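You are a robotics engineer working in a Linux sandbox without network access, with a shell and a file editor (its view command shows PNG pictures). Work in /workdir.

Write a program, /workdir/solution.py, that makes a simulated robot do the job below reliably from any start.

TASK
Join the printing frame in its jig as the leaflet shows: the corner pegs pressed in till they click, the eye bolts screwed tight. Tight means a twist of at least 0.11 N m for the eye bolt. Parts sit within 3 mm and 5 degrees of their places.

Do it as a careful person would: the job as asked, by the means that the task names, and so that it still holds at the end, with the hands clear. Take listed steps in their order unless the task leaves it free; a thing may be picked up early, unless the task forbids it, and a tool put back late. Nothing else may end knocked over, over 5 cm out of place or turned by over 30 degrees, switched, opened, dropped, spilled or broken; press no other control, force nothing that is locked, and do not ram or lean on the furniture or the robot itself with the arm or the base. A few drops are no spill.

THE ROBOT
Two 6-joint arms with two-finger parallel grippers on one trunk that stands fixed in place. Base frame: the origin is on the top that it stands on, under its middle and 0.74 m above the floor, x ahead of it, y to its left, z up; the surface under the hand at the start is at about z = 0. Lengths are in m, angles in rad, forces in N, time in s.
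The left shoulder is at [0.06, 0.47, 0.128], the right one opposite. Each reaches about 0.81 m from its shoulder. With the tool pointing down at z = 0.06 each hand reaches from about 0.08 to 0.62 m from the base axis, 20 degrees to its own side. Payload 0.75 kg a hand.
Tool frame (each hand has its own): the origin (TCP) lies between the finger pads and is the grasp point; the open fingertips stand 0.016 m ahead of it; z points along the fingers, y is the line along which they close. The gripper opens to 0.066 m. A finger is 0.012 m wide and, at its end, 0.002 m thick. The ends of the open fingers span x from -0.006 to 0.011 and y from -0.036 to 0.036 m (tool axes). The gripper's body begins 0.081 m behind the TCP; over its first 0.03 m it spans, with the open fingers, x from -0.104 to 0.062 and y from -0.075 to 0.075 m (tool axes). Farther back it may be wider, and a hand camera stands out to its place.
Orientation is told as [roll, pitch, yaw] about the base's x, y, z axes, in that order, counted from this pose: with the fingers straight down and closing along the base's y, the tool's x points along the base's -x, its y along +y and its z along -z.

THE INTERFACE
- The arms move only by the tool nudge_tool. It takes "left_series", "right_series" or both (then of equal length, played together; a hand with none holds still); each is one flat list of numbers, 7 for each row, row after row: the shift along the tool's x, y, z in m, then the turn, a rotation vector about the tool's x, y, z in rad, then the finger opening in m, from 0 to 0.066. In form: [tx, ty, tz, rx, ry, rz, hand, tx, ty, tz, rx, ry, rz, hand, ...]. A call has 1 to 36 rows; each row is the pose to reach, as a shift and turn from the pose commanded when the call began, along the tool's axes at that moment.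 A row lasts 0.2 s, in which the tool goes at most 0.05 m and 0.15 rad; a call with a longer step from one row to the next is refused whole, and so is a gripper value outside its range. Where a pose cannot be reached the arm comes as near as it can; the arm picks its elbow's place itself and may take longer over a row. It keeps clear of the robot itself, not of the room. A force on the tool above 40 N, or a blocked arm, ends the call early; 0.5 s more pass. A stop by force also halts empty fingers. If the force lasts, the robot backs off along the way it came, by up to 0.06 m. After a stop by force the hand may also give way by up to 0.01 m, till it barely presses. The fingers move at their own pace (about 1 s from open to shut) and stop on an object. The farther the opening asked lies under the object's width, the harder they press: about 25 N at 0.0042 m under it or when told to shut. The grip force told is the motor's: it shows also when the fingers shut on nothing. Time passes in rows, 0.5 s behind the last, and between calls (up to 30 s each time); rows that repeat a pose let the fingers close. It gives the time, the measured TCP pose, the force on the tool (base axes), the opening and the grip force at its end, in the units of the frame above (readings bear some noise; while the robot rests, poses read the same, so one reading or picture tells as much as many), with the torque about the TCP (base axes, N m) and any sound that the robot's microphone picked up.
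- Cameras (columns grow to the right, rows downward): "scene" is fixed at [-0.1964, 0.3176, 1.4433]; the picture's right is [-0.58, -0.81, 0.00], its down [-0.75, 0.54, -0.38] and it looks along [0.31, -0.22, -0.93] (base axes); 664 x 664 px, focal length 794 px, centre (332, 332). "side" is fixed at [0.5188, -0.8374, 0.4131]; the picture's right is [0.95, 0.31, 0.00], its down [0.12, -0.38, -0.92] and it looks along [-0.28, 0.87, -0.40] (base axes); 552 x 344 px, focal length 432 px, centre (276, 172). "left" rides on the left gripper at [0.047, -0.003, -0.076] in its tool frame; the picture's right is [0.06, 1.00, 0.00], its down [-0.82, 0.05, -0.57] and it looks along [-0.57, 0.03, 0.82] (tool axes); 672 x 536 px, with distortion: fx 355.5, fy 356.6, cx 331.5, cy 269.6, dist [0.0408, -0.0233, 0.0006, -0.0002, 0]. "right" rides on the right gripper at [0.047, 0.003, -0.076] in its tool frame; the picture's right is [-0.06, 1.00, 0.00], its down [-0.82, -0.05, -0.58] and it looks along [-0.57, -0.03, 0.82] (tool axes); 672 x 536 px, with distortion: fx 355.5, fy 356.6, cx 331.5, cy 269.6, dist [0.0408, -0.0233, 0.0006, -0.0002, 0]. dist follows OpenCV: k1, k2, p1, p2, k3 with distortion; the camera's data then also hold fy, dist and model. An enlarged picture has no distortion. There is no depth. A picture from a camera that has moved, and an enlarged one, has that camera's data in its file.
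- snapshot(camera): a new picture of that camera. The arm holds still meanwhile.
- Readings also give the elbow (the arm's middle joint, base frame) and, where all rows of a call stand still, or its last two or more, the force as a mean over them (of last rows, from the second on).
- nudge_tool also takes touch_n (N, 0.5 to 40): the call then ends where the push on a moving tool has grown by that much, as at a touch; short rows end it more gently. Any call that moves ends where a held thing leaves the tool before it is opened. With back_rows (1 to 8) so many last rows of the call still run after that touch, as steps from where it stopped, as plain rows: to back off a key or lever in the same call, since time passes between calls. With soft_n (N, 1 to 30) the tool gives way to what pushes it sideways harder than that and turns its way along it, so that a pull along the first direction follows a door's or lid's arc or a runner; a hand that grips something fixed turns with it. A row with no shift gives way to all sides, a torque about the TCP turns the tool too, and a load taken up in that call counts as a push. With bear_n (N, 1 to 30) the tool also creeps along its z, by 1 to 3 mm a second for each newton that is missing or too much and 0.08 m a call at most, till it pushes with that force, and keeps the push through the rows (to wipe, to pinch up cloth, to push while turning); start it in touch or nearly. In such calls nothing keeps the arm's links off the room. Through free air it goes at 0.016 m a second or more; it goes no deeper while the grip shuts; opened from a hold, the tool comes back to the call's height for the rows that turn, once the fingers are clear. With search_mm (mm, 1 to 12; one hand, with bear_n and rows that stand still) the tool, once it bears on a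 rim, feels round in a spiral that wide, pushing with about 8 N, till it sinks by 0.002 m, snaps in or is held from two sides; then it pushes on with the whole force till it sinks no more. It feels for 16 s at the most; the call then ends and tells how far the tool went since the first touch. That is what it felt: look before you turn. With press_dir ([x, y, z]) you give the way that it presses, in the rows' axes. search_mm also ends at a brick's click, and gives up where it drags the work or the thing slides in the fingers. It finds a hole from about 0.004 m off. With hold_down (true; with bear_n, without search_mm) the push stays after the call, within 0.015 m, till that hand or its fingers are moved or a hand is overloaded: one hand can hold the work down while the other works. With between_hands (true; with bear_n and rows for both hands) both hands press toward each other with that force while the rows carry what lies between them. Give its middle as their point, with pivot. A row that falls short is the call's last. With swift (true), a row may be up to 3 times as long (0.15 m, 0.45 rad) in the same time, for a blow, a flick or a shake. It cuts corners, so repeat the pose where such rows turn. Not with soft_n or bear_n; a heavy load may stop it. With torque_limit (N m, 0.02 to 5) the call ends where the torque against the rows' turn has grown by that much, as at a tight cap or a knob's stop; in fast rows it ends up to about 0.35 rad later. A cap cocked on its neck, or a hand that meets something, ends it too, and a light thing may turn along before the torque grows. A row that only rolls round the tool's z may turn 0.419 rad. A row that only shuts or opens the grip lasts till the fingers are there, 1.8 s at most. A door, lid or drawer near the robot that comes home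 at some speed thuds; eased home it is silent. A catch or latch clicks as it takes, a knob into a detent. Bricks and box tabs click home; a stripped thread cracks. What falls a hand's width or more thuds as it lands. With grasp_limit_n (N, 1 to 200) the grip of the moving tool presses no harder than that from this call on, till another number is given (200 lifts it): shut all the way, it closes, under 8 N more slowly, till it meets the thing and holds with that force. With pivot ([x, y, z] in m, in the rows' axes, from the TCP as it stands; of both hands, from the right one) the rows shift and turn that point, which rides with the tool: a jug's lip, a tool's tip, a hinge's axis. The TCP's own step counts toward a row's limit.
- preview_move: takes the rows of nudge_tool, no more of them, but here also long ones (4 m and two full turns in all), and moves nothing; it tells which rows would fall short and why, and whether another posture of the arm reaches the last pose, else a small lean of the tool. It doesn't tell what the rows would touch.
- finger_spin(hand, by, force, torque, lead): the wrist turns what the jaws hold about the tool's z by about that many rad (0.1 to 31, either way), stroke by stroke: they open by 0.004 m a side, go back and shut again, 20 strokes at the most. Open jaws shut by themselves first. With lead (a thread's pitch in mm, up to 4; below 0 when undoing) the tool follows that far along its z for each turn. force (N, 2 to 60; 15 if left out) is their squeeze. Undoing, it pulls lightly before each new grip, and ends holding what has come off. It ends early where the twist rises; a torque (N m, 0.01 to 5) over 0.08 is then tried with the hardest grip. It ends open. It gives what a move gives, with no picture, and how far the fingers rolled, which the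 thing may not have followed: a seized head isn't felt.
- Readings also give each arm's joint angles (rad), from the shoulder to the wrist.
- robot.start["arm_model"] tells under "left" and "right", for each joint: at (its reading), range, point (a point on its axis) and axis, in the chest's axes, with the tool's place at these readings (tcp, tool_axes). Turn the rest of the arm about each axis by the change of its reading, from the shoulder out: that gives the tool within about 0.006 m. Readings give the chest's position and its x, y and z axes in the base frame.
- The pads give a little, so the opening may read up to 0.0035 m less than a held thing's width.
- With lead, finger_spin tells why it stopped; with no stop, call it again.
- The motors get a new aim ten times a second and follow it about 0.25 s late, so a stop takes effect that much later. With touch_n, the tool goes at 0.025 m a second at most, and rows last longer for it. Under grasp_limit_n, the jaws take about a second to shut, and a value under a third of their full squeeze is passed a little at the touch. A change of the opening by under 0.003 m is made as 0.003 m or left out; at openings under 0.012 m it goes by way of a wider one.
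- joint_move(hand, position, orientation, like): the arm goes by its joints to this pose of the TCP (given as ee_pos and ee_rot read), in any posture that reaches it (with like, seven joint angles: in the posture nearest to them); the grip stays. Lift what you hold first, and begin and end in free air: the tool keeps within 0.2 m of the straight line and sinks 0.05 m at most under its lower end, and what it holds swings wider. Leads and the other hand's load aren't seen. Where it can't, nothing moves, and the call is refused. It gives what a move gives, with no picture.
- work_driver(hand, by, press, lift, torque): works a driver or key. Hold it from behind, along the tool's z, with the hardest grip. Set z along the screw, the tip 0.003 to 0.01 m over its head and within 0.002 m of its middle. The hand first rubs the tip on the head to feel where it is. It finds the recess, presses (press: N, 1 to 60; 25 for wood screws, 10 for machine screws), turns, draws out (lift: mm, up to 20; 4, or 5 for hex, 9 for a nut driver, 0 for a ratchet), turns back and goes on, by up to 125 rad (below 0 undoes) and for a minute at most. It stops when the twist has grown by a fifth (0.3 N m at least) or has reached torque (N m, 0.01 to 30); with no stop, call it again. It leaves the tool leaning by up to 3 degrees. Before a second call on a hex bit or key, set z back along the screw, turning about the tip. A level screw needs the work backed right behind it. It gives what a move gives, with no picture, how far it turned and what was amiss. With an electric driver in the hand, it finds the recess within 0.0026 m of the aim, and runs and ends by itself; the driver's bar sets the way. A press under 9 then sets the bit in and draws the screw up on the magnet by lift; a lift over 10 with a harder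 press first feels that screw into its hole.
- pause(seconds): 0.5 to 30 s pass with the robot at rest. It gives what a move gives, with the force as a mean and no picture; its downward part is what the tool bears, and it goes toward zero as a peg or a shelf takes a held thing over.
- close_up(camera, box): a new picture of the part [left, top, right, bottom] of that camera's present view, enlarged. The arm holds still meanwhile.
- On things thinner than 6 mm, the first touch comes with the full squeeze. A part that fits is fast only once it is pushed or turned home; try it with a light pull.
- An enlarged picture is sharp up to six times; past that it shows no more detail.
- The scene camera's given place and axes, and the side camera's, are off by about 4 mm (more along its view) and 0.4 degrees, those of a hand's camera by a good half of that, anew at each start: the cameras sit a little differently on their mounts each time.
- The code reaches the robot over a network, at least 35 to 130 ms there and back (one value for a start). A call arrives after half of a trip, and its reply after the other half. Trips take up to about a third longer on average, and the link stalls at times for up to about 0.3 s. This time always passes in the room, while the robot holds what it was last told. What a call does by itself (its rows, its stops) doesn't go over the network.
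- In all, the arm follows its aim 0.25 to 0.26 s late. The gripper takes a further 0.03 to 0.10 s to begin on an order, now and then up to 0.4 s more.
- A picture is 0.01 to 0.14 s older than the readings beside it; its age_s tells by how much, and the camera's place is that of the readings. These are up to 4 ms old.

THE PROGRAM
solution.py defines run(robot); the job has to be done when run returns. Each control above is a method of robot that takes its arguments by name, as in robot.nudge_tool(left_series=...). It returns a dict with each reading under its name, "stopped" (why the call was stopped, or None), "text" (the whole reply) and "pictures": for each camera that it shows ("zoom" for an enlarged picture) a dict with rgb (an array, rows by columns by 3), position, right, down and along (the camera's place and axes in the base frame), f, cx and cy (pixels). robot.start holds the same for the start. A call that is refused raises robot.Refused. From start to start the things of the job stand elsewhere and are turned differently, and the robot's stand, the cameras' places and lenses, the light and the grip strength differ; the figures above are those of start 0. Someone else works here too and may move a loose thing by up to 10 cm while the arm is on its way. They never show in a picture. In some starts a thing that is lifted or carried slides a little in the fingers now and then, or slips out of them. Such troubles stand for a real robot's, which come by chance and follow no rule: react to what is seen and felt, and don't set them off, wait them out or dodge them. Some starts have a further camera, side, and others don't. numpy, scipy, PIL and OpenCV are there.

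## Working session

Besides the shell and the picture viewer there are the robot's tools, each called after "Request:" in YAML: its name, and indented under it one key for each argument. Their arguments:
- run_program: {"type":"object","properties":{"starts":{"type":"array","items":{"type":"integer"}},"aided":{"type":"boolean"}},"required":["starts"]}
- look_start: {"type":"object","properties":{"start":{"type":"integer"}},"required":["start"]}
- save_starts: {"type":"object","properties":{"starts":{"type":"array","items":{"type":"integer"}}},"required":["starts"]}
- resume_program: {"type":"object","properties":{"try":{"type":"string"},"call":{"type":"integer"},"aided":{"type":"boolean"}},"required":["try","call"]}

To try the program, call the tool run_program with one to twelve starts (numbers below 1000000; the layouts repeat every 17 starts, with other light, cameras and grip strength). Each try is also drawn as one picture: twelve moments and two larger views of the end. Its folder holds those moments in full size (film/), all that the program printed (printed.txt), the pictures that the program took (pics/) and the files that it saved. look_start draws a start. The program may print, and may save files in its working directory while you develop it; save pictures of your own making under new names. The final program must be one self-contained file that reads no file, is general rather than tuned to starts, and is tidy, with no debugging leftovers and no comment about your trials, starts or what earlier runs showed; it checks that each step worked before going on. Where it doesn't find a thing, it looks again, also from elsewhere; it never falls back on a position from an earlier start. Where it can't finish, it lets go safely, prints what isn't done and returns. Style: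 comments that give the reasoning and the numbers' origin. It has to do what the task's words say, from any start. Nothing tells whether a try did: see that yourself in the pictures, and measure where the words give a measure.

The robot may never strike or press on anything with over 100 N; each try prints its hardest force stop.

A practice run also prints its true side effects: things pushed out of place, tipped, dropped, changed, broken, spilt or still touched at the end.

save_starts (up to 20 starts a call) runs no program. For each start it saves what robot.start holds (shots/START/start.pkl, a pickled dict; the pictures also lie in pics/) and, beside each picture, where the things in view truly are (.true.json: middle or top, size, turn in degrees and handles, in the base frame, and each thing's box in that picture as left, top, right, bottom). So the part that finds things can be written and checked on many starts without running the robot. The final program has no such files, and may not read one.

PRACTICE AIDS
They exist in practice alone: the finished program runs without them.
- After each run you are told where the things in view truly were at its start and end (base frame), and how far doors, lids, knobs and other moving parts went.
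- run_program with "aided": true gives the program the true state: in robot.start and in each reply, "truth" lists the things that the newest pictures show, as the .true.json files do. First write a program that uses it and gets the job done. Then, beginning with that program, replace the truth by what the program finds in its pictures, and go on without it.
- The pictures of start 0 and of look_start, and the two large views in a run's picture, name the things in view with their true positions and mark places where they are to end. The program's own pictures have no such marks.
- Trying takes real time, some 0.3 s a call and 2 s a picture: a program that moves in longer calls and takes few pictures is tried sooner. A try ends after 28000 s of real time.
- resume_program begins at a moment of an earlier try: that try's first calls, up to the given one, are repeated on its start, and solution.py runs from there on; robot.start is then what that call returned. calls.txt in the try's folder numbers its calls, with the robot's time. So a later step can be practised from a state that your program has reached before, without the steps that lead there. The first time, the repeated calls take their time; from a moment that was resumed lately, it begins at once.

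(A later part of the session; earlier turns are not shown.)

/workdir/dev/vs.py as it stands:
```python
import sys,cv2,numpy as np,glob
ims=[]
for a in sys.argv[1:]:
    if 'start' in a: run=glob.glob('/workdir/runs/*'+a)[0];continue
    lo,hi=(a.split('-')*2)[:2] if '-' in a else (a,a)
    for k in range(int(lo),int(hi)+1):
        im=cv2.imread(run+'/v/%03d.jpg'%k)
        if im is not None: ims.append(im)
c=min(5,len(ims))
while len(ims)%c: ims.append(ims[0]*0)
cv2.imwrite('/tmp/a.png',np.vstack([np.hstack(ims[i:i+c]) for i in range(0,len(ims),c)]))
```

```bash
cd /workdir/dev; ./lg 044_start201 150 | awk '/SET_SMALL left eye/{f=1} f' | head -120
```

```text
 #633 SET_SMALL left eye bolt
 #633 TAKE bolt [456.8 476. 8.5] cpu 98
 examine bolt [ 0.2 -0.4 -0.4 -13.2 -20.9 -0.9] merit 1.04/0.70 nv 3 n 312 v 46
 lower left -0.2
 #648 grip 0.0 -> 28.0 32.9 moved [-0.3 -0.2 -0.3 -2.6 1.6 2. ]
 took left 0.028 tilts 0.02 1.75 to [405.7 150. 28. ]
 in hand [-0.7 -0.1 0.6 22.4 -3.6 -1.1] merit 0.79 0.92 n 35 v 47
 #652 STAND_UP 
 in hand [ -0.1 0.1 1. -61.3 54.5 -8.7] merit 1.09 0.91 n 15 v 48
 hole [-1.2 0.7]
 #674 INSERT 
 lower left 7.7
 in hand [-0.1 0.1 -0.1 44.4 9. 38.5] merit 1.01 0.91 n 36 v 49
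 in hand [ 0.2 -0.1 -0.2 -35.6 -3.7 -31.6] merit 1.01 0.91 n 35 v 50
 hole [ 0.3 -0.5]
 #689 INSERT 
 lower left 7.3
 in hand [-0.3 0. 0.6 26.7 15.1 23.4] merit 1.20 0.92 n 36 v 51
 in hand [ 0. 0. -0.2 -14.6 5.2 -21.2] merit 1.06 0.92 n 35 v 52
 hole [-0.3 0.4]
 #706 INSERT 
 lower left 7.0
 in hand [ 0.7 -0. -1.1 15.3 79.8 25.2] merit 1.12 0.91 n 16 v 53
 in hand [-0. 0.2 0.2 19. -4.4 18.7] merit 1.10 0.91 n 35 v 54
 hole [ 0.1 -0. ]
 #718 INSERT 
 lower left 8.0
 in hand [ 0. -0.1 -0.1 -22.9 -1.1 -28.2] merit 1.00 0.92 n 36 v 55
 in hand [ 0.1 0.1 -0.2 12.2 7.5 12.7] merit 1.08 0.91 n 35 v 56
 hole [-0. -0.1]
 #732 INSERT 
 lower left 7.9
 in hand [ -0.4 -0.2 0.9 -23. 29. -11.6] merit 1.06 0.91 n 36 v 57
 in hand [ 0.3 0.3 -0.5 35.9 -30.6 23.5] merit 1.09 0.92 n 35 v 58
 hole [-0. 0.1]
 #743 INSERT 
 lower left 7.8
 in hand [ 0.1 -0.3 -0.2 -35.6 -3.1 -31.5] merit 1.17 0.92 n 36 v 59
 in hand [ 0.1 0.2 -0.3 27.3 13.7 22.2] merit 1.04 0.92 n 35 v 60
 hole [ 0.1 -0.1]
 #756 INSERT 
 lower left 8.0
 in hand [ -0.2 -0.2 0.5 -32. -13.6 -28.6] merit 1.14 0.91 n 36 v 61
 in hand [ 0.1 0.2 -0.2 33.5 17.7 30.4] merit 1.03 0.92 n 35 v 62
 hole [0. 0.3]
 #767 INSERT 
 lower left 7.9
 in hand [ -0.1 -0.2 0.2 -16.3 -3.1 -10.1] merit 1.18 0.91 n 36 v 63
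 in hand [ 0.1 0.1 -0.2 23.7 24.7 23. ] merit 1.13 0.92 n 35 v 64
 hole [-0. -0.4]
 #778 INSERT 
 lower left 7.7
 in hand [ 0.1 -0.1 -0.1 -25.7 -6.1 -21.6] merit 1.11 0.91 n 36 v 65
 in hand [ -0.2 0.2 0.6 0.3 59.1 -15.7] merit 1.08 0.92 n 35 v 66
 hole [ 0.1 -0.1]
 #795 INSERT 
 lower left 6.7
 in hand [ 0.2 -0.3 -0.6 10.1 -18. 27.6] merit 1.05 0.91 n 36 v 67
 in hand [ -0.2 0.2 0.8 -25.8 63.2 -39.4] merit 1.23 0.91 n 35 v 68
 hole [0.1 0.2]
 #808 INSERT 
 lower left 7.7
 in hand [ 0.1 -0.2 -0.2 20.4 -1.1 31.6] merit 1.10 0.92 n 36 v 69
 in hand [ 0.1 0.2 -0.1 -29.6 5.2 -40.2] merit 0.98 0.91 n 35 v 70
 hole [ 0.2 -0.1]
 #820 INSERT 
 lower left 7.5
 in hand [ 0.2 -0.2 -0.3 -1.8 -36.1 10.8] merit 1.08 0.91 n 36 v 71
 in hand [-0.2 0.1 0.5 8.4 56.1 -1.9] merit 1.08 0.92 n 35 v 72
 hole [ 0. -0.1]
 #832 INSERT 
 lower left 7.3
 in hand [ 0.2 -0.1 -0.2 44.2 -19. 49.6] merit 1.00 0.92 n 36 v 73
 in hand [ -0.2 0.2 0.5 -61.3 8.7 -71.1] merit 1.05 0.92 n 35 v 74
 hole [-0.1 -0. ]
 #843 INSERT 
 lower left 6.8
 in hand [ 0.6 -0.2 -1. 39.4 -16. 48.5] merit 1.12 0.91 n 36 v 75
 in hand [-0. 0.1 -0.2 -0.2 -1.4 -0.8] merit 1.03 0.91 n 15 v 76
 hole [ 0. -0.2]
 #856 INSERT 
 lower left 7.6
 in hand [-0.3 -0. 0.7 1.7 63.1 3.7] merit 1.22 0.91 n 36 v 77
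#864 SETBACK the left eye bolt won't go into its hole @ set_small < work < run < run < <module> < _run_code < _run_module_as_m
CHECKPOINT ck_10.1903.pkl [865]
 #865 PUT_ASIDE 
 #867 grip 0.0 -> 28.0 33.3 moved [0. 0. 0.1 0. 0. 0. ]
 in hand [ 0.1 0.1 -0.1 -37.7 9. -42.6] merit 1.15 0.91 n 15 v 78
 #870 LAY_DOWN 
 lower left -0.2
 #879 LET_GO 
 #880 grip 40.0 -> 40.0 0.0 moved [ 0.1 0.6 -0.5 2.1 -1.5 -0.9]
 #883 PUT_ASIDE 
 #884 RECOUNT 
 #903 SEARCH 
 thing bolt holder [331.9 471.7 12. ] 1.56 False None
 thing peg holder [ 328.4 -269.8 15. ] 1.45 False (array([ 335., -270., 15.]), array([ 6.6, -0.2, -0. ]), -90.0, 0)
 thing bolt [371.2 569.7 8.4] 1.12 False (array([373., 568., 7.]), array([ 1.8, -1.7, -1.4]), -95.0, 100)
 thing dark bar [405.6 100. 24. ] 1.42 True (array([410., 100., 24.]), array([4.4, 0. , 0. ]), -90.0, 0)
 thing pale bar [255.6 100.6 24. ] 1.40 True (array([260., 99., 24.]), array([ 4.4, -1.6, 0. ]), 90.0, 0)
 thing short bar [332.7 205.4 24. ] 1.67 True (array([334., 205., 24.]), array([ 1.3, -0.4, 0. ]), 90.0, 0)
 thing short bar [328.8 -5.2 24. ] 1.62 True (array([335., -5., 24.]), array([6.2, 0.2, 0. ]), -90.0, 0)
 thing peg [407.1 204.8 31. ] 1.01 True (array([409., 205., 31.]), array([1.9, 0.2, 0. ]), 102.0, 0)
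 thing peg [256.2 206.2 31. ] 1.25 True (array([259., 204., 31.]), array([ 2.8, -2.2, 0. ]), 167.0, 0)
 thing peg [403.6 -5.9 31. ] 1.25 True (array([410., -5., 31.]), array([6.4, 0.9, 0. ]), 177.0, 0)
 thing peg [253.5 -4.5 31. ] 1.25 True (array([261., -6., 31.]), array([ 7.5, -1.5, 0. ]), -154.0, 0)
 thing bolt [490. 154. 8.9] 1.44 False (array([494., 155., 7.]), array([ 4. , 1. , -1.9]), -180.0, 100)
CHECKPOINT ck_11.1557.pkl [904]
 #904 SET_SMALL left eye bolt
 #904 TAKE bolt [490. 154. 8.9] cpu 173
 #904 HOVER 
 examine bolt [ -1. 1. 1.6 -562.9 -154.6 -39. ] merit 1.05/0.80 nv 1 askew n 156 v 79
 examine bolt [ 1.1 -1.6 -2.1 196.7 84. 15.1] merit 1.12/0.92 nv 2 n 174 v 80
 examine bolt [ 0.1 -0.2 -0.1 13.1 5.2 -5.1] merit 1.11/0.97 nv 3 n 312 v 81
 lower left 0.3
 #926 grip 0.0 -> 28.0 32.8 moved [ 1. 0.3 0.3 2.1 -0.9 0.1]
 took left 0.028 tilts 0.01 1.78 to [405.7 150. 28. ]
 in hand [ -2. 0. 0.6 17.9 -51.9 -2. ] merit 0.99 0.91 n 15 v 82
 #930 STAND_UP 
 in hand [-0.1 0.1 0.7 8.5 87.8 -9.6] merit 1.04 0.91 n 35 v 83
```

```bash
cd /workdir/dev; ./lg 044_start201 150 | awk '/#930 STAND_UP/{f=1} f' | grep -v "in hand\|turn\|grip" | head -90 | tr '\n' ';'; ./py vs.py 044_start201 48-55
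```

```text
 #930 STAND_UP ; hole [-1.3 0.3]; #957 INSERT ; lower left 8.2; hole [0. 0.]; #970 INSERT ; lower left 7.8; hole [ 0.1 -0.2]; #983 INSERT ; lower left 7.1; hole [ 0. -0.]; #996 INSERT ; lower left 7.9; hole [-0.1 0.1]; #1008 INSERT ; lower left 7.2; hole [ 0.1 -0.3]; #1019 INSERT ; lower left 6.7; hole [-0. 0.2]; #1031 INSERT ; lower left 7.7; hole [ 0.2 -0.1]; #1043 INSERT ; lower left 7.6; hole [-0.1 -0.2]; #1054 INSERT ; lower left 7.4; hole [0. 0.5]; #1065 INSERT ; lower left 7.0; hole [ 0.8 -0.5]; #1078 INSERT ; lower left -0.3; #1088 LET_GO ; #1092 SCREW left eye bolt; confirm [ -0.3 0.5 0.6 4.4 1.1 -66.4] z28.4 merit 1.16 v 105; TEXT#1223 stopped in row 11 (left hand): the torque grew by the amount asked; the commanded pose is now the measured one; #1239 SET_SMALL right eye bolt; #1239 TAKE bolt [371.2 569.7 8.4] cpu 240; examine bolt [ 0.8 0.2 -0. -19.8 7. -3. ] merit 1.05/0.75 nv 2 n 174 v 106; lower left -0.3; took left 0.028 tilts 0.02 1.77 to [405.4 50. 28. ]; #1254 STAND_UP ;#1254 SETBACK there is no room to stand a bolt up @ stand_up < set_small < work < run < run < <module> < _run_code < _run_;CHECKPOINT ck_15.8965.pkl [1255]; #1255 PUT_ASIDE ; TEXT#1256 stopped (left hand): the held thing left the tool; the commanded pose is now the measured one; #1259 PUT_ASIDE ; #1260 RECOUNT ; #1279 SEARCH ; thing bolt holder [331.9 471.7 12. ] 1.56 False None; thing peg holder [ 328.4 -269.8 15. ] 1.45 False (array([ 335., -270., 15.]), array([ 6.6, -0.2, -0. ]), -90.0, 0); thing dark bar [405.6 100. 24. ] 1.42 True (array([410., 100., 24.]), array([4.4, 0. , 0. ]), -91.0, 0); thing pale bar [255.6 100.6 24. ] 1.40 True (array([260., 100., 24.]), array([ 4.4, -0.6, 0. ]), 90.0, 0); thing short bar [332.7 205.4 24. ] 1.67 True (array([335., 205., 24.]), array([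 2.3, -0.4, 0. ]), 90.0, 0); thing short bar [328.8 -5.2 24. ] 1.62 True (array([334., -5., 24.]), array([5.2, 0.2, 0. ]), -90.0, 0); thing peg [407.1 204.8 31. ] 1.01 True (array([411., 205., 31.]), array([3.9, 0.2, 0. ]), 102.0, 0); thing peg [256.2 206.2 31. ] 1.25 True (array([260., 205., 31.]), array([ 3.8, -1.2, 0. ]), 166.0, 0); thing peg [403.6 -5.9 31. ] 1.25 True (array([409., -5., 31.]), array([5.4, 0.9, 0. ]), 176.0, 0); thing peg [253.5 -4.5 31. ] 1.25 True (array([259., -5., 31.]), array([ 5.5, -0.5, 0. ]), -154.0, 0); thing bolt [405.5 149.7 45.3] 1.31 True (array([410., 150., 46.]), array([4.5, 0.3, 0.7]), -3.0, 0); thing bolt [341. 565.4 8.1] 1.02 False (array([343., 563., 7.]), array([ 2. , -2.4, -1.1]), -103.0, 100); #1279 SET_SMALL right eye bolt; #1279 TAKE bolt [341. 565.4 8.1] cpu 256; examine bolt [ 0.8 -0.4 0.4 -8.1 48. -37.5] merit 1.00/0.85 nv 2 n 312 v 108; lower left -0.3; took left 0.028 tilts 0.05 1.83 to [405.4 50. 28. ]; #1294 STAND_UP ; hole [-1.1 0.8]; #1320 INSERT ; lower left 7.6; hole [-0. -0.3]; #1331 INSERT ; lower left 7.5; hole [ 0.1 -0.2]; #1343 INSERT ; lower left 7.1; hole [-0.1 0.7]; #1360 INSERT ; lower left 7.6; hole [ 0.1 -0. ]; #1372 INSERT ; lower left 7.2; hole [ 0.2 -0.4]; #1383 INSERT ; lower left 7.2; hole [0. 0.]; #1396 INSERT ; lower left 7.4;
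```

View /tmp/a.png

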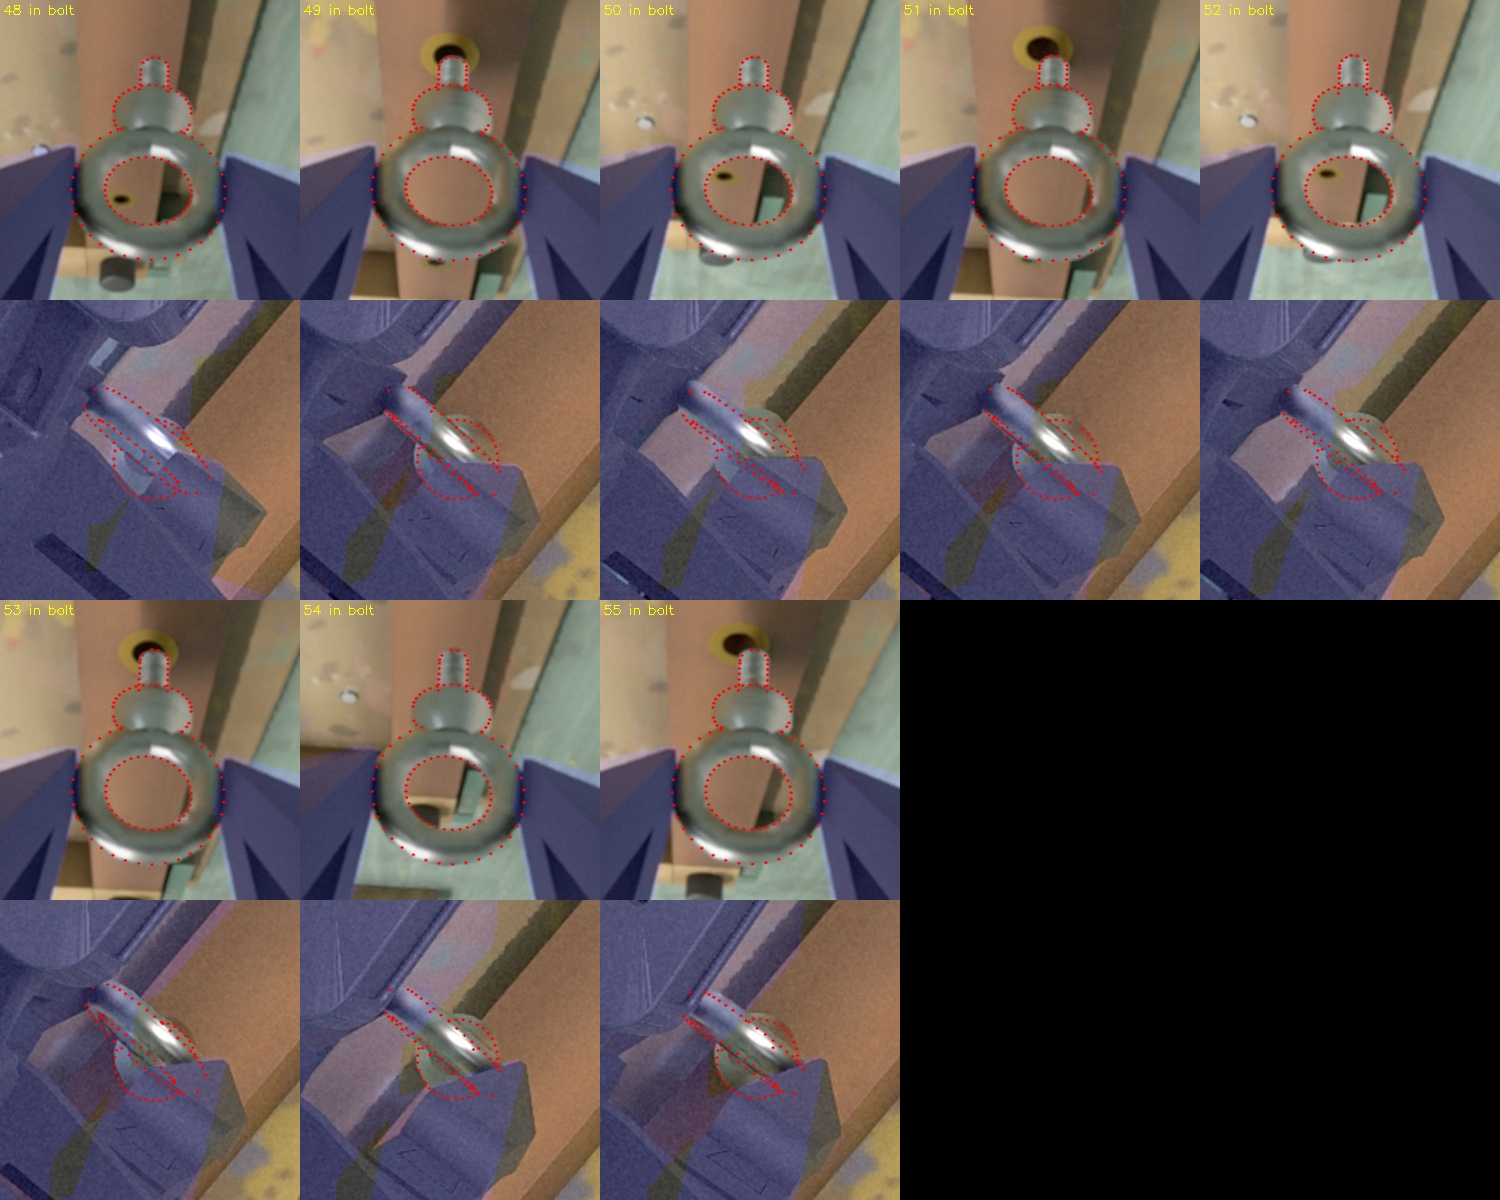

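```bash
cd /workdir/dev; cat vs.py | head -20; cat ck.py; grep -n "class Rims" -A22 parts/d_shapes.py; for r in ../runs/04[014]*; do echo -n "${r: -3}: "; awk '/SET_SMALL/{if(n)printf "%s%d ",k,n; n=0; k=($0~/bolt/)?"B":"p"} /INSERT/{n++} END{print k n}' $r/log.txt; done; sed -n 1,40p t_false.py
```

```text
import sys,cv2,numpy as np,glob
ims=[]
for a in sys.argv[1:]:
    if 'start' in a: run=glob.glob('/workdir/runs/*'+a)[0];continue
    lo,hi=(a.split('-')*2)[:2] if '-' in a else (a,a)
    for k in range(int(lo),int(hi)+1):
        im=cv2.imread(run+'/v/%03d.jpg'%k)
        if im is not None: ims.append(im)
c=min(5,len(ims))
while len(ims)%c: ims.append(ims[0]*0)
cv2.imwrite('/tmp/a.png',np.vstack([np.hstack(ims[i:i+c]) for i in range(0,len(ims),c)]))
import lib,spy,glob,sys,time,pickle
from lib import *
np.set_printoptions(suppress=True,precision=2,linewidth=170)
class R:
    Refused=KeyError
    def preview_move(s,**k): return dict(text="")
def ck(run,key):
    return spy.load(vars(lib),R(),glob.glob(f'/workdir/runs/*{run}/ck_{key}*.pkl')[0])[0]
233:class Rims:
234-    """The rims of dark holes, or of screws' heads, given as rows of (x, y, z, radius)."""
235-    middle = np.zeros(3)
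236-
237-    def __init__(self, circles, dark=True):
238-        n = circle(40)
239-        self.rows = np.vstack([np.c_[(x, y, z) + n * radius, np.cross(Z, n), n, [dark] * len(n)]
240-                               for x, y, z, radius in circles])
241-
242-    def edges(self, eye):
243-        return self.rows
244-
245-    def fit(self, start, views, slack, reach=0.002):
246-        """The best fit from start, and from up to reach round about it."""
247-        steps = ground_grid((-reach, -reach), (reach + 0.001, reach + 0.001), 0.002).reshape(-1, 3)
248-        return best_of(fit_edges(self, start, views, slack, first=step)
249-                       for step in sorted(steps, key=norm))
250-
251-
252-ROUGH, FINE = 0.001, 0.0005  # pixel sizes for seeking and for fitting small parts
253-
254-
255-class Cutout(View):
100: p1 p1 p0
102: p1 p1 p1 p1 B1 B1
104: p2 p1 p1 p1 p1 B1 B1
105: p1 p1 p1 p1 B1 B1
106: p1 p1 p1 p1 B1 B1
107: p1 p1 p1 p1 B1 B1
110: p1 p1 p1 p1 B1 B1
111: p1 p1 p1 p1 B1 B2
112: p1 p1 p1 p1 B1 B1
113: p1 p1 p1 p1 B1 B1
115: p1 p1 p1 p1 B2 B1
116: p1 p1 p1 p1 B1 B2
117: p1 p1 p1 p1 p2
118: p1 p1 p1 p1 B1 B3
119: p1 p1 p1 p1 B1 B1
120: p1 p1 p1 p1 B1 B1
121: p1 p2 p1 p1 B1 B1
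122: p1 p2 p1 p1 B1 B1
123: p1 p1 p1 p1 B6 B1
124: p1 p1 p1 p2 B1 B1
125: p1 p1 p1 p1 B1 B0
126: p1 p1 p1 p1 B1 B1
127: p2 p2 p1 p1 p1 p1 B1 B1
128: p1 p1 p1 p1 B1 B1
201: p1 p1 p1 p1 B15 B11 B11
202: p1 p1 p1 p1 B5 B5
205: p1 p1 p1 p1 B5 B2
207: p1 p1 p1 p1 B1 B2
208: p1 p1 p1 p1 B1 B1
209: p1 p1 p1 p1 B1 B3
211: p1 p1 p1 p1 B4 B1 B1
212: p1 p1 p1 p1 B1 B5
213: p1 p1 p1 p1 B1 B1
214: p1 p1 p1 p1 B1 B2
215: p1 p1 p1 p3 p1 p2 B1 B5
216: p1 p1 p1 p1 B1 B11
from ds import *
from multiprocessing import Pool
cv2.setNumThreads(1);sh=SHAPES['bolt']
def one(n):
    plan,room,truth,d=get(n);room.things=[t for t in truth if t.kind not in SMALL];out=[]
    tones=Tones(plan.without(room.bodies(things=room.fixed),1));plan=tones.plan
    for k,pixel in enumerate(small_spots(tones,(plan.hidden==0)&~room.foreign(tones))['bolt'][:5]):
        h=sh.HEAD_HEIGHT+.005
        ray=plan.on_plane(pixel,np.array([[TOP],[0.03],[BAR],[BOARD],[0]])+h);mark=ray[(room.relief(ray)>ray[:,2]-h-.001).argmax()]
        o=min((t for t in truth if t.kind=='bolt'),key=lambda t:norm(t.middle-mark));true=norm(o.middle-mark)<.03
        if true and abs(o.T[2,2]+.17)<.1: continue
        near=Thing('bolt',sh.lying(mark,0));vs=[room.sight(plan,near)];T,m,s=sh.find(vs,near.T,True)
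        f=sh.fit_held(T,vs,sh.slack(True)*.11);free=room.clearance(moved_balls(T,sh.balls),room.fixed)
        out.append((n,k,true,m,2*m-f[1]*f[2],f[1],f[2],T[2,2],free*1e3,len(sh.edges(carry(inv(T),plan.eye))),overlay(plan,sh,T,160,1.3)))
    return out
N=[n for n in NAMES if n.endswith('_01') or n[0]=='K' or n.startswith('041_118')]
pickle.dump(sum(Pool(2).map(one,N,1),[]),open('../data/false.pkl','wb'))
```

```bash
cd /workdir/dev; sed -n 252,600p parts/d_shapes.py; diff ../data/parts_v8/h_arm.py parts/h_arm.py
```

```text
ROUGH, FINE = 0.001, 0.0005  # pixel sizes for seeking and for fitting small parts


class Cutout(View):
    """The part of a view round a point, resampled to cell metres a pixel."""

    def __init__(self, view, middle, radius, cell):
        self.cell, zoom, half = cell, view.scale(middle) * cell, int(radius / cell)
        pixels = view.project(middle) + ground_grid((-half, -half), (half, half), 1)[..., :2] * zoom
        self.seen = view.sample(pixels)[1]
        colours = np.mean([view.sample(pixels + 0.4 * zoom * way[:2])[0] for way in circle(4)], 0)
        super().__init__(colours, view.focal / zoom, (view.centre - pixels[0, 0]) / zoom, view.T)

    def best_shift(self, pattern, template, reach):
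        """The shift in pixels at which the template explains most of the pattern, and how much."""
        template = np.float32(template[reach:-reach, reach:-reach])
        gain = (2 * cv2.matchTemplate(np.float32(pattern), template, cv2.TM_CCORR)
                - cv2.matchTemplate(np.float32(self.seen), template ** 2, cv2.TM_CCORR))
        _, best, _, at = cv2.minMaxLoc(gain)
        return np.subtract(at, reach), best


def revolved(profile, spacing):
    """Rows of [point, normal times area] all over a body of revolution about z."""
    rows = []
    for a, b in zip(np.array(profile), np.array(profile)[1:]):
        steps = int(np.ceil(norm(b - a) / spacing))
        for z, r in a + np.outer(np.arange(steps) + 0.5, b - a) / steps:
            n = circle(int(np.ceil(2 * np.pi * r / spacing)))
            dz, dr = (b - a) / steps * 2 * np.pi * r / len(n)
            rows.append(np.c_[n * r + Z * z, n * dz - Z * dr])
    return np.vstack(rows)


class SmallPart(Shape):
    """A peg or a bolt. It may lie any way, so it is sought by drawing it whole, in a few kinds
    of shading, and comparing their best blend with the picture."""

    def __init__(self, solids, black):
        super().__init__(solids, black=black)
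        self.head, self.skins = Shape(solids[1:], black=black), {}
        for cell in (ROUGH, FINE):
            skin = np.vstack([solid.skin(0.8 * cell) for solid in solids])
            self.skins[cell] = skin[self.distance(skin[:, :3]) > -0.0002]

    def lying(self, mark, yaw, rise=0.0, roll=0.0):
        """Its pose on its side, with its head toward yaw and raised by rise more than usual."""
        R = turn(Z * yaw) @ turn(-Y * (self.RISE + rise)) @ np.array([Y, Z, X]).T @ turn(Z * roll)
        return pose(R, mark) @ shift(-Z * self.MARK)

    def at_rest(self):
        return self.lying(Z * self.HEAD_HEIGHT, 0) @ shift(Z * (self.MARK - self.HEAD))

    def shadings(self, T, cutout, soft):
        """Pictures of it: plain, the shank alone, the x, y and z of the direction that it mirrors,
        the ceiling lamp's glint, and the shadow round it."""
        skin, size = self.skins[cutout.cell], len(cutout.seen)
        sight = unit(cutout.eye - carry(T, self.middle))
        skin = skin[skin[:, 3:] @ (sight @ T[:3, :3]) > 0]
        points, area = carry(T, skin[:, :3]), skin[:, 3:] @ T[:3, :3].T
        shank = skin[:, 2] < self.SHANK
        u, v = np.clip(cutout.project(points).round(), 0, size - 1).astype(int).T
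        at, near = v * size + u, points @ sight
        nearest = np.full(size * size, -np.inf)
        np.maximum.at(nearest, at, near)
        cover = area @ sight / cutout.cell ** 2 * (near > nearest[at] - 0.003)
        normal = unit(area)
        mirrored = 2 * (normal @ sight)[:, None] * normal - sight
        glint = (1 - 0.5 * shank) / (1 + np.exp((0.8 - mirrored[:, 2]) / 0.06))
        kinds = [1, shank, *mirrored.T, glint]
        layers = np.stack([np.bincount(at, cover * kind, size * size) for kind in kinds], -1)
        layers = blur(layers.reshape(size, size, -1).astype(np.float32), soft)
        shadow = blur(layers[..., 0], 0.002 / cutout.cell) * (1 - layers[..., 0])
        return np.dstack([layers, shadow])

    def search(self, views, poses, reach, count):
        """Slide each of the poses across each view by up to reach; gives those that suit best."""
        mark, n, ranked = carry(poses[0], Z * self.MARK), int(reach / ROUGH), []
        cutouts = [Cutout(view, mark, self.MARK + 0.004 + reach, ROUGH) for view in views]
        patterns = [self.pattern(cutout)[..., 0] for cutout in cutouts]
        # Pixels for each metre of a shift. The last row keeps a height that one view leaves open.
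        J = np.vstack([(c.project(mark + ROUGH * np.eye(3)) - c.project(mark)).T for c in cutouts]
                      + [0.05 * Z]) / ROUGH
        solve = np.linalg.pinv(J)
        for T in poses:
            peaks = [cutout.best_shift(pattern, self.shadings(T, cutout, 1) @ self.BLEND * 0.8, n)
                     for cutout, pattern in zip(cutouts, patterns)]
            offsets = np.append([offset for offset, _ in peaks], 0)
            discord = norm(offsets - J @ solve @ offsets)
            score = sum(score for _, score in peaks) / (1 + (discord / 5) ** 2)
            ranked.append((score, shift(solve @ offsets) @ T))
        return [T for _, T in sorted(ranked, key=lambda entry: -entry[0])[:count]]

    def starts(self, views, near, askew, count):
        """The likeliest poses with its mark within a centimetre of where it is in the pose near."""
        poses = [self.lying(carry(near, Z * self.MARK), yaw, *lean)
                 for yaw in headings(15) for lean in (self.LEANS if askew else [(0, 0)])]
        return self.search(views, poses, 0.011, count)

    def fit_standing(self, start, views):
        """How it stands in a hole, where only its head shows."""
        starts = [start @ flat(0, 0, up, yaw) for up in (0, 0.003, -0.003, -0.006, -0.009)
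                  for yaw in rad(range(0, 180, 180 if self.black else 30))]
        slack = (0.001, 0.001, 0.003, 0.02, 0.02, 0.2)
        return best_of(self.head.fit(T, views, slack) for T in starts)

    def leans(self, T):
        return np.hypot(T[2, 2] - np.sin(self.RISE), 0 if self.black else T[2, 0]) > 0.22

    def slack(self, askew):
        return np.array([0.003, 0.003, 0.001, 0.07, 0.07, 0.15]) * (3 if askew else 1)


class Peg(SmallPart):
    SHANK, HEAD, LENGTH = 0.022, 0.028, 0.034  # from its tip
    MARK = 0.021  # where it catches the eye: the middle of its dark patch
    ENTRY = 0.015  # it slides 16 mm into its hole, through both bars, before it has to be pressed
    HOLE = 0.0055  # its hole's radius
    RISE, HEAD_HEIGHT = rad(11), 0.010  # as it lies on its tip and its head's rim
    BLEND = np.eye(7)[0]
    LEANS = [(rise, 0) for rise in rad((-101, -60, -40, -20, 0, 22, 48, 79))]
    # How a hand may take it: its tilts, and (where on the axis, turned by, width, cost). Beside a
    # wall, only the shank or the two ends can be got at.
    TILTS = (0, 0.3, -0.3, 0.55, -0.45, -0.55, -0.65)
    SITES = [(HEAD, 0, 0.018, 0), (0.012, 0, 0.01, 1), (0.017, np.pi / 2, 0.035, 1.5)]

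    def __init__(self):
        super().__init__([Rod((0, 0.004), (0.001, 0.0049), (0.024, 0.0049)),
                          Rod((0.022, 0.0089), (0.033, 0.0089), (0.034, 0.008))], black=True)

    def pattern(self, cutout):
        """How like each pixel is to the darkest, greyest spot near the middle that is 9 mm wide.
        Shadows may be darker, but they are narrower and keep the ground's hue."""
        wide = cv2.morphologyEx(blur(cutout.rgb, 1), cv2.MORPH_CLOSE, disc(0.004 / cutout.cell))
        away = np.hypot(*(np.indices(cutout.seen.shape) - len(cutout.seen) // 2)) * cutout.cell
        colours, barred = opponents(wide).reshape(-1, 3), (~cutout.seen | (away > 0.012)).ravel()
        black = colours[(colours[:, 0] + 4 * norm(colours[:, 1:], axis=1) + 99 * barred).argmin()]
        unlike = (opponents(cutout.rgb) - black) / (0.8, 0.13, 0.2)
        return np.exp(-(unlike ** 2).sum(-1, keepdims=True) ** 2) * cutout.seen[..., None]

    def find(self, views, near, askew):
        starts = self.starts(views, near, askew, 3 + 2 * askew)
        return best_of(self.fit(T, views, self.slack(askew)) for T in starts)

    def fit(self, start, views, slack):
        """Black plastic has a crisp outline. A merit of 1 (80 % of it met) leaves no doubt.

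        The fit may settle on the shadow's edge instead, so a poor one is begun again near by.
        """
        fits = []
        for step in (np.zeros(3), *circle(6) @ views[0].T[:3, :3].T * 0.0025):
            T, met, sighted = fit_edges(self, start, views, slack, first=step)
            fits.append((T, met / 0.8 * min(1, sighted / 0.5), sighted))
            if fits[-1][1] > 1.1:
                break
        return best_of(fits)


class EyeBolt(SmallPart):
    SHANK, HEAD, LENGTH = 0.0135, 0.0317, 0.046  # from its tip
    MARK = HEAD
    ENTRY = 0.008  # its thread takes hold some 7 mm down the insert
    HOLE, EYE = 0.0033, 0.028  # the insert's radius, and the width of its eye
    RISE, HEAD_HEIGHT = rad(-10), 0.0066  # as it lies on its collar and its eye
    BLEND = np.array([0.22, -0.2, -0.23, -0.15, 0.8, -0.1, -1.4])  # its usual shading
    GRIPPED = (0.002, 0.0007, 0.0015, 0.06, 0.1, 0.06)
    LEANS = list(itertools.product((-1.1, -0.7, -0.3, 0.1, 0.5), (-1, -0.5, 0, 0.5, 1, 1.6)))
    TILTS = (0, 0.3, -0.3, 0.55, -0.55, -0.7, -0.75)
    SITES = [(HEAD, 0, EYE, 0), (HEAD, 0.6, EYE, 0.8), (HEAD, -0.6, EYE, 0.8), (0.006, 0, 0.005, 1)]

    def __init__(self):
        super().__init__([Rod((0, 0.0018), (0.0013, 0.0029), (0.015, 0.0029)),
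                          Rod((self.SHANK, 0.0078), (0.0153, 0.0076), (0.0195, 0.0042)),
                          Ring(self.HEAD, 0.0112, 0.0031)], black=False)

    def likenesses(self, T, angles=(0, 0.1, -0.1, 0.2, -0.2, 0.32, -0.32)):
        """The eye is round, so a fit may get it right and yet lay the shank on its shadow."""
        return [T @ pose(turn(Y * angle), Z * self.HEAD) @ shift(-Z * self.HEAD)
                for angle in angles]

    fit_held = Shape.fit  # between the black fingers it mirrors them, and has an outline

    def outline(self, start, views, slack):
        T, merit, sighted = self.fit_held(start, views, slack)
        return T, merit * min(1, sighted / 0.85)

    def judge(self, start, views):
        """Its shading and its outline may each mislead, but seldom both; so both are to judge."""
        T, merit, sighted = self.fit(start, views, self.slack(False))
        return T, (merit + self.outline(T, views, self.slack(False) / 3)[1]) / 2, sighted

    def find(self, views, near, askew):
        """Where it leans on something it mirrors that, so there its outline leads the search:
        first to the eye, then round that to the shank. It never rests on its tip."""
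        starts = self.starts(views, near, askew, 30 if askew else 3)
        if askew:
            trace = functools.partial(self.outline, views=views, slack=self.slack(True))
            eyes = sorted((trace(trace(T)[0]) for T in starts), key=lambda fit: -fit[1])[:3]
            starts = [best_of(trace(T) for T in self.likenesses(eye, headings(15))
                              if T[2, 2] < 0.7)[0] for eye, _ in eyes]
        return best_of(self.judge(T, views) for T in starts)

    def refit(self, start, views):
        starts = [start, *self.likenesses(super().refit(start, views)[0])]
        return best_of(self.judge(T, views) for T in starts)

    def pattern(self, cutout):
        """What stands out from a median twice as wide as its wire: that takes away the ground and
        the straight edges of bigger things. Contrasts over 30 % count for little more."""
        ground = median(cutout.rgb, cutout.seen, 0.016 / cutout.cell)
        return np.tanh((opponents(cutout.rgb) - opponents(ground)) / 0.3) * cutout.seen[..., None]

    def fit(self, start, views, slack):
        """Polished steel mirrors the bench, so its outline fades and its glints pose as edges:
        it is fitted by drawing, in the blend of shadings that suits best. A merit of 1 (the usual
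        blend explains 42 % of the light and dark) leaves no doubt."""
        basis = np.diag(slack) if np.ndim(slack) == 1 else np.asarray(slack)
        centred, back = start @ shift(self.middle), shift(-self.middle)
        cutouts = [Cutout(view, centred[:3, 3], 0.03, FINE) for view in views]
        patterns, x = [self.pattern(cutout) for cutout in cutouts], np.zeros(basis.shape[1])
        probes = np.diag(0.0004 / norm(basis.T * (1, 1, 1, 0.015, 0.015, 0.015), axis=1))
        for soft in (3, 3, 2, 2, 1.5, 1.2):
            information, pull, merits = np.eye(len(x)), -x, []
            for cutout, pattern in zip(cutouts, patterns):
                drawn = [self.shadings(nudged(centred, basis @ (x + step)) @ back, cutout, soft)
                         for step in (0 * x, *probes, *-probes)]
                near = grow(drawn[0][..., 0] > 0.2, 6) & cutout.seen
                layers, pattern = drawn[0][near], blur(pattern, soft - 0.5)[near]
                solve = np.linalg.solve(layers.T @ layers + 40 * np.eye(layers.shape[1]), layers.T)
                usual, light = layers @ self.BLEND, pattern[:, 0]
                blend = np.outer(self.BLEND, X) + solve @ (pattern - np.outer(usual, X))
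                miss = pattern - layers @ blend
                J = np.stack([(a[near] - b[near]) @ blend / (2 * size) for a, b, size
                              in zip(drawn[1:], drawn[1 + len(x):], probes.diagonal())])
                J = (J - 0.7 * layers @ (solve @ J)).reshape(len(x), -1)
                # The pattern is good to 0.2, and some 25 neighbouring pixels share their errors.
                w = 1 / (1 + (miss.ravel() / 0.3) ** 2) / (25 * 0.2 ** 2)
                information, pull = information + J * w @ J.T, pull + J * w @ miss.ravel()
                merits.append((usual @ light, usual @ usual, light @ light + 0.02 * len(light)))
            x += np.linalg.solve(information, pull)
        T, (shared, expected, present) = nudged(centred, basis @ x) @ back, np.sum(merits, 0)
        sighted = max(self.in_sight(T, view) for view in views)
        explained = shared * abs(shared) / (expected * present + 1)
        return T, explained / 0.42 * min(1, sighted / 0.75), sighted


def edge_field(rgb, hidden):
    """Edge directions as complex numbers of the doubled angle, faint and strong ones alike."""
    logs = np.log(blur(rgb.astype(np.float32), 0.9) + 15)
    slope = cv2.Sobel(logs, -1, 1, 0) + 1j * cv2.Sobel(logs, -1, 0, 1)
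    field = (slope ** 2).sum(-1) * ~grow(hidden, 2)
    return field / (np.abs(field) + 0.15)


def seek_edges(view, points, along, outward, polar, reach):
    """Look for the best colour step across each edge, up to reach pixels to either side.

    Gives the pixel found, the edge's normal in the picture, the step's strength (0 where
    there is none) and whether the edge is in sight at all.
    """
    pixels = view.project(points)
    normal = unit(view.project(points + along * 1e-4) - pixels)[:, ::-1] * (1, -1)
    facing = ((view.project(points + outward * 1e-4) - pixels) * normal).sum(1)
    normal *= np.where(facing < 0, -1, 1)[:, None]
    offsets = np.arange(-np.ceil(reach) - 2, np.ceil(reach) + 2.1, 0.5)
    across = pixels[:, None] + offsets[:, None] * normal[:, None]
    colours, seen = view.sample(across)
    for way in (-1.2, 1.2):  # three scan lines side by side tame the sensor's grain
        colours += view.sample(across + way * (normal[:, ::-1] * (1, -1))[:, None])[0]
    slope = ndimage.gaussian_filter1d(np.log(colours + 60), 1.6, axis=1, order=1)
    strength = np.where(polar[:, None] > 0, slope.sum(-1) / np.sqrt(3), norm(slope, axis=-1))
    peak = (strength >= np.roll(strength, 1, 1)) & (strength > np.roll(strength, -1, 1))
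    peak &= ndimage.minimum_filter1d(seen, 7, axis=1) & (np.abs(offsets) <= reach)
    merit = np.where(peak, strength, 0)
    k = np.clip((np.minimum(merit, 0.2) * np.exp(-(offsets / reach) ** 2)).argmax(1), 1,
                len(offsets) - 2)
    i = np.arange(len(k))
    a, b, c = strength[i, k - 1], strength[i, k], strength[i, k + 1]
    offset = offsets[k] + 0.25 * np.clip((c - a) / np.maximum(2 * b - a - c, 1e-6), -1, 1)
    middle = len(offsets) // 2
    sighted = seen[:, middle - 3:middle + 4].all(1)
    return pixels + offset[:, None] * normal, normal, merit[i, k], sighted


def fit_edges(shape, start, views, slack, reaches=(0.003, 0.002, 0.0012, 0.0008, 0.0008),
              first=(0, 0, 0)):
    """Pull a shape's edges onto the pictures' edges, looking less far (reaches, m) each round.

    slack is how far the pose may be from start (one sigma): a 6 x n matrix whose columns are
    steps of the shape's middle as for nudged(), or just its diagonal. Gives the pose, the share
    of the edges in sight that were met, and the share that is in sight in the best view.
    """
    basis = np.diag(slack) if np.ndim(slack) == 1 else np.asarray(slack)
    centred, back = start @ shift(shape.middle), shift(-shape.middle)
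    shifts = basis[:3]
    x = np.linalg.solve(shifts.T @ shifts + 1e-6 * np.eye(basis.shape[1]), shifts.T @ first)
    for reach in reaches:
        T = nudged(centred, basis @ x) @ back
        middle, rows, sighted, share = carry(T, shape.middle), [], 0, 0
        for view in views:
            edges = shape.edges(carry(inv(T), view.eye))
            points, scale = carry(T, edges[:, :3]), view.scale(middle)
            found, normal, strength, seen = seek_edges(
                view, points, edges[:, 3:6] @ T[:3, :3].T, edges[:, 6:9] @ T[:3, :3].T,
                edges[:, 9], max(reach * scale, 2.0))
            pixels = view.project(points)
            pull = np.stack([((view.project(points + 1e-5 * axis) - pixels) * normal).sum(1)
                             for axis in np.eye(3)], 1) / 1e-5
            miss = ((found - pixels) * normal).sum(1)
            # An edge is good to half a pixel, and the model to a quarter of a millimetre.
            noise = np.hypot(0.5, 0.00025 * scale)
            block = np.c_[np.c_[pull, np.cross(points - middle, pull)] @ basis, miss] / noise
            weight = np.clip((strength - 0.008) / 0.02, 0, 1) * seen
            rows.append(np.c_[block, weight])
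            sighted, share = sighted + seen.sum(), max(share, seen.mean())
        rows = np.vstack(rows)
        J, miss, weight = rows[:, :-2], rows[:, -2], rows[:, -1]
        step = np.zeros_like(x)
        for width in (max(1.5, reach / 0.0005), max(1.5, reach / 0.001), max(1.2, reach / 0.0015)):
            # Neighbouring edge points share their errors, so four count as one.
            w = 0.25 * weight / (1 + ((miss - J @ step) / width) ** 2) ** 2
            step = np.linalg.solve(J.T @ (J * w[:, None]) + np.eye(len(x)), J.T @ (w * miss) - x)
        x += step
    met = (weight * (np.abs(miss - J @ step) < 1.5)).sum()
    return nudged(centred, basis @ x) @ back, met / max(sighted, 1), share


# The parts, measured in enlarged pictures. Bars, holders and the jig have their origin under
# their middle and their length along x; pegs and bolts have it at their tip and z to their head.
BOARD, STOP, BAR, LAP, WIDTH = 0.012, 0.028, 0.024, 0.012, 0.030
TOP = BOARD + BAR  # of the joined frame
SCREWS = Rims([(x, y, BOARD + 0.001, 0.0035) for x in (-0.05, 0.05) for y in (-0.04, 0.04)], False)


def long_bar(inserts):
    ends = [Block((way * 0.09, -0.015, 0), (way * 0.12, 0.015, LAP), (way * X, Y, -Y))
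            for way in (1, -1)]
    return Bar([Block((-0.09, -0.015, 0), (0.09, 0.015, BAR))] + ends,
               [(x, 0, LAP, Peg.HOLE) for x in (0.105, -0.105)]
               + [(x, 0, BAR, EyeBolt.HOLE) for x in inserts])


def jig_shape():
    solids = [Block((-0.145, -0.115, 0), (0.145, 0.115, BOARD))]
    for corner in box_corners((-1, -1, 1), (1, 1, 1))[::2]:
        x, y = corner[0] * X, corner[1] * Y
        solids += [Block(corner * (0.121, 0.045, BOARD), corner * (0.133, 0.103, STOP), (x, y, -y)),
                   Block(corner * (0.075, 0.091, BOARD), corner * (0.121, 0.103, STOP), (-x, y))]
    return Shape(solids)
69c69
<         self.held, self.in_hand, self.held_width = None, np.eye(4), 0.0
---
>         self.held, self.in_hand, self.held_width, self.clicks = None, np.eye(4), 0.0, 0
73,78c73,74
<         view = View.of(start["pictures"][side])
<         view.T = self.told_mount = inv(self.chain.tool(self.q)) @ view.T
<         # The camera sits some millimetres off its told place; the fingers in view show where.
<         fingers = fit_edges(Fingers(OPEN), TIP, [view], [0.003] * 3 + [0.004] * 3,
<                             (0.01, 0.006, 0.003, 0.0015, 0.001, 0.0006))[0]
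<         self.mount = inv(fingers) @ view.T
---
>         self.first_view = View.of(start["pictures"][side])
>         self.mount, self.told_mount = None, inv(self.chain.tool(self.q)) @ self.first_view.T
83a80
>         self.clicks += bool(re.search("heard:.*(snap|click)", reply["text"]))
116a114,124
>     def find_mount(self, view):
>         """The camera sits some millimetres off its told place; the open fingers show where.
>         Whatever is dark behind them may pose as their outline, so each pixel is taken from the
>         lighter of two pictures: this one and the first."""
>         view = copy.copy(view)
>         view.rgb, view.T = np.maximum(view.rgb, self.first_view.rgb), self.told_mount
>         slack, reaches = [0.004] * 6, (0.003, 0.003, 0.0015, 0.001, 0.0006)
>         fingers = best_of(fit_edges(Fingers(OPEN), TIP, [view], slack, reaches, step)
>                           for step in itertools.product((-0.006, -0.002, 0.002, 0.006), repeat=3))
>         return inv(fingers[0]) @ self.told_mount
> 
119a128,129
>         if self.mount is None:
>             self.mount = self.find_mount(view)
```

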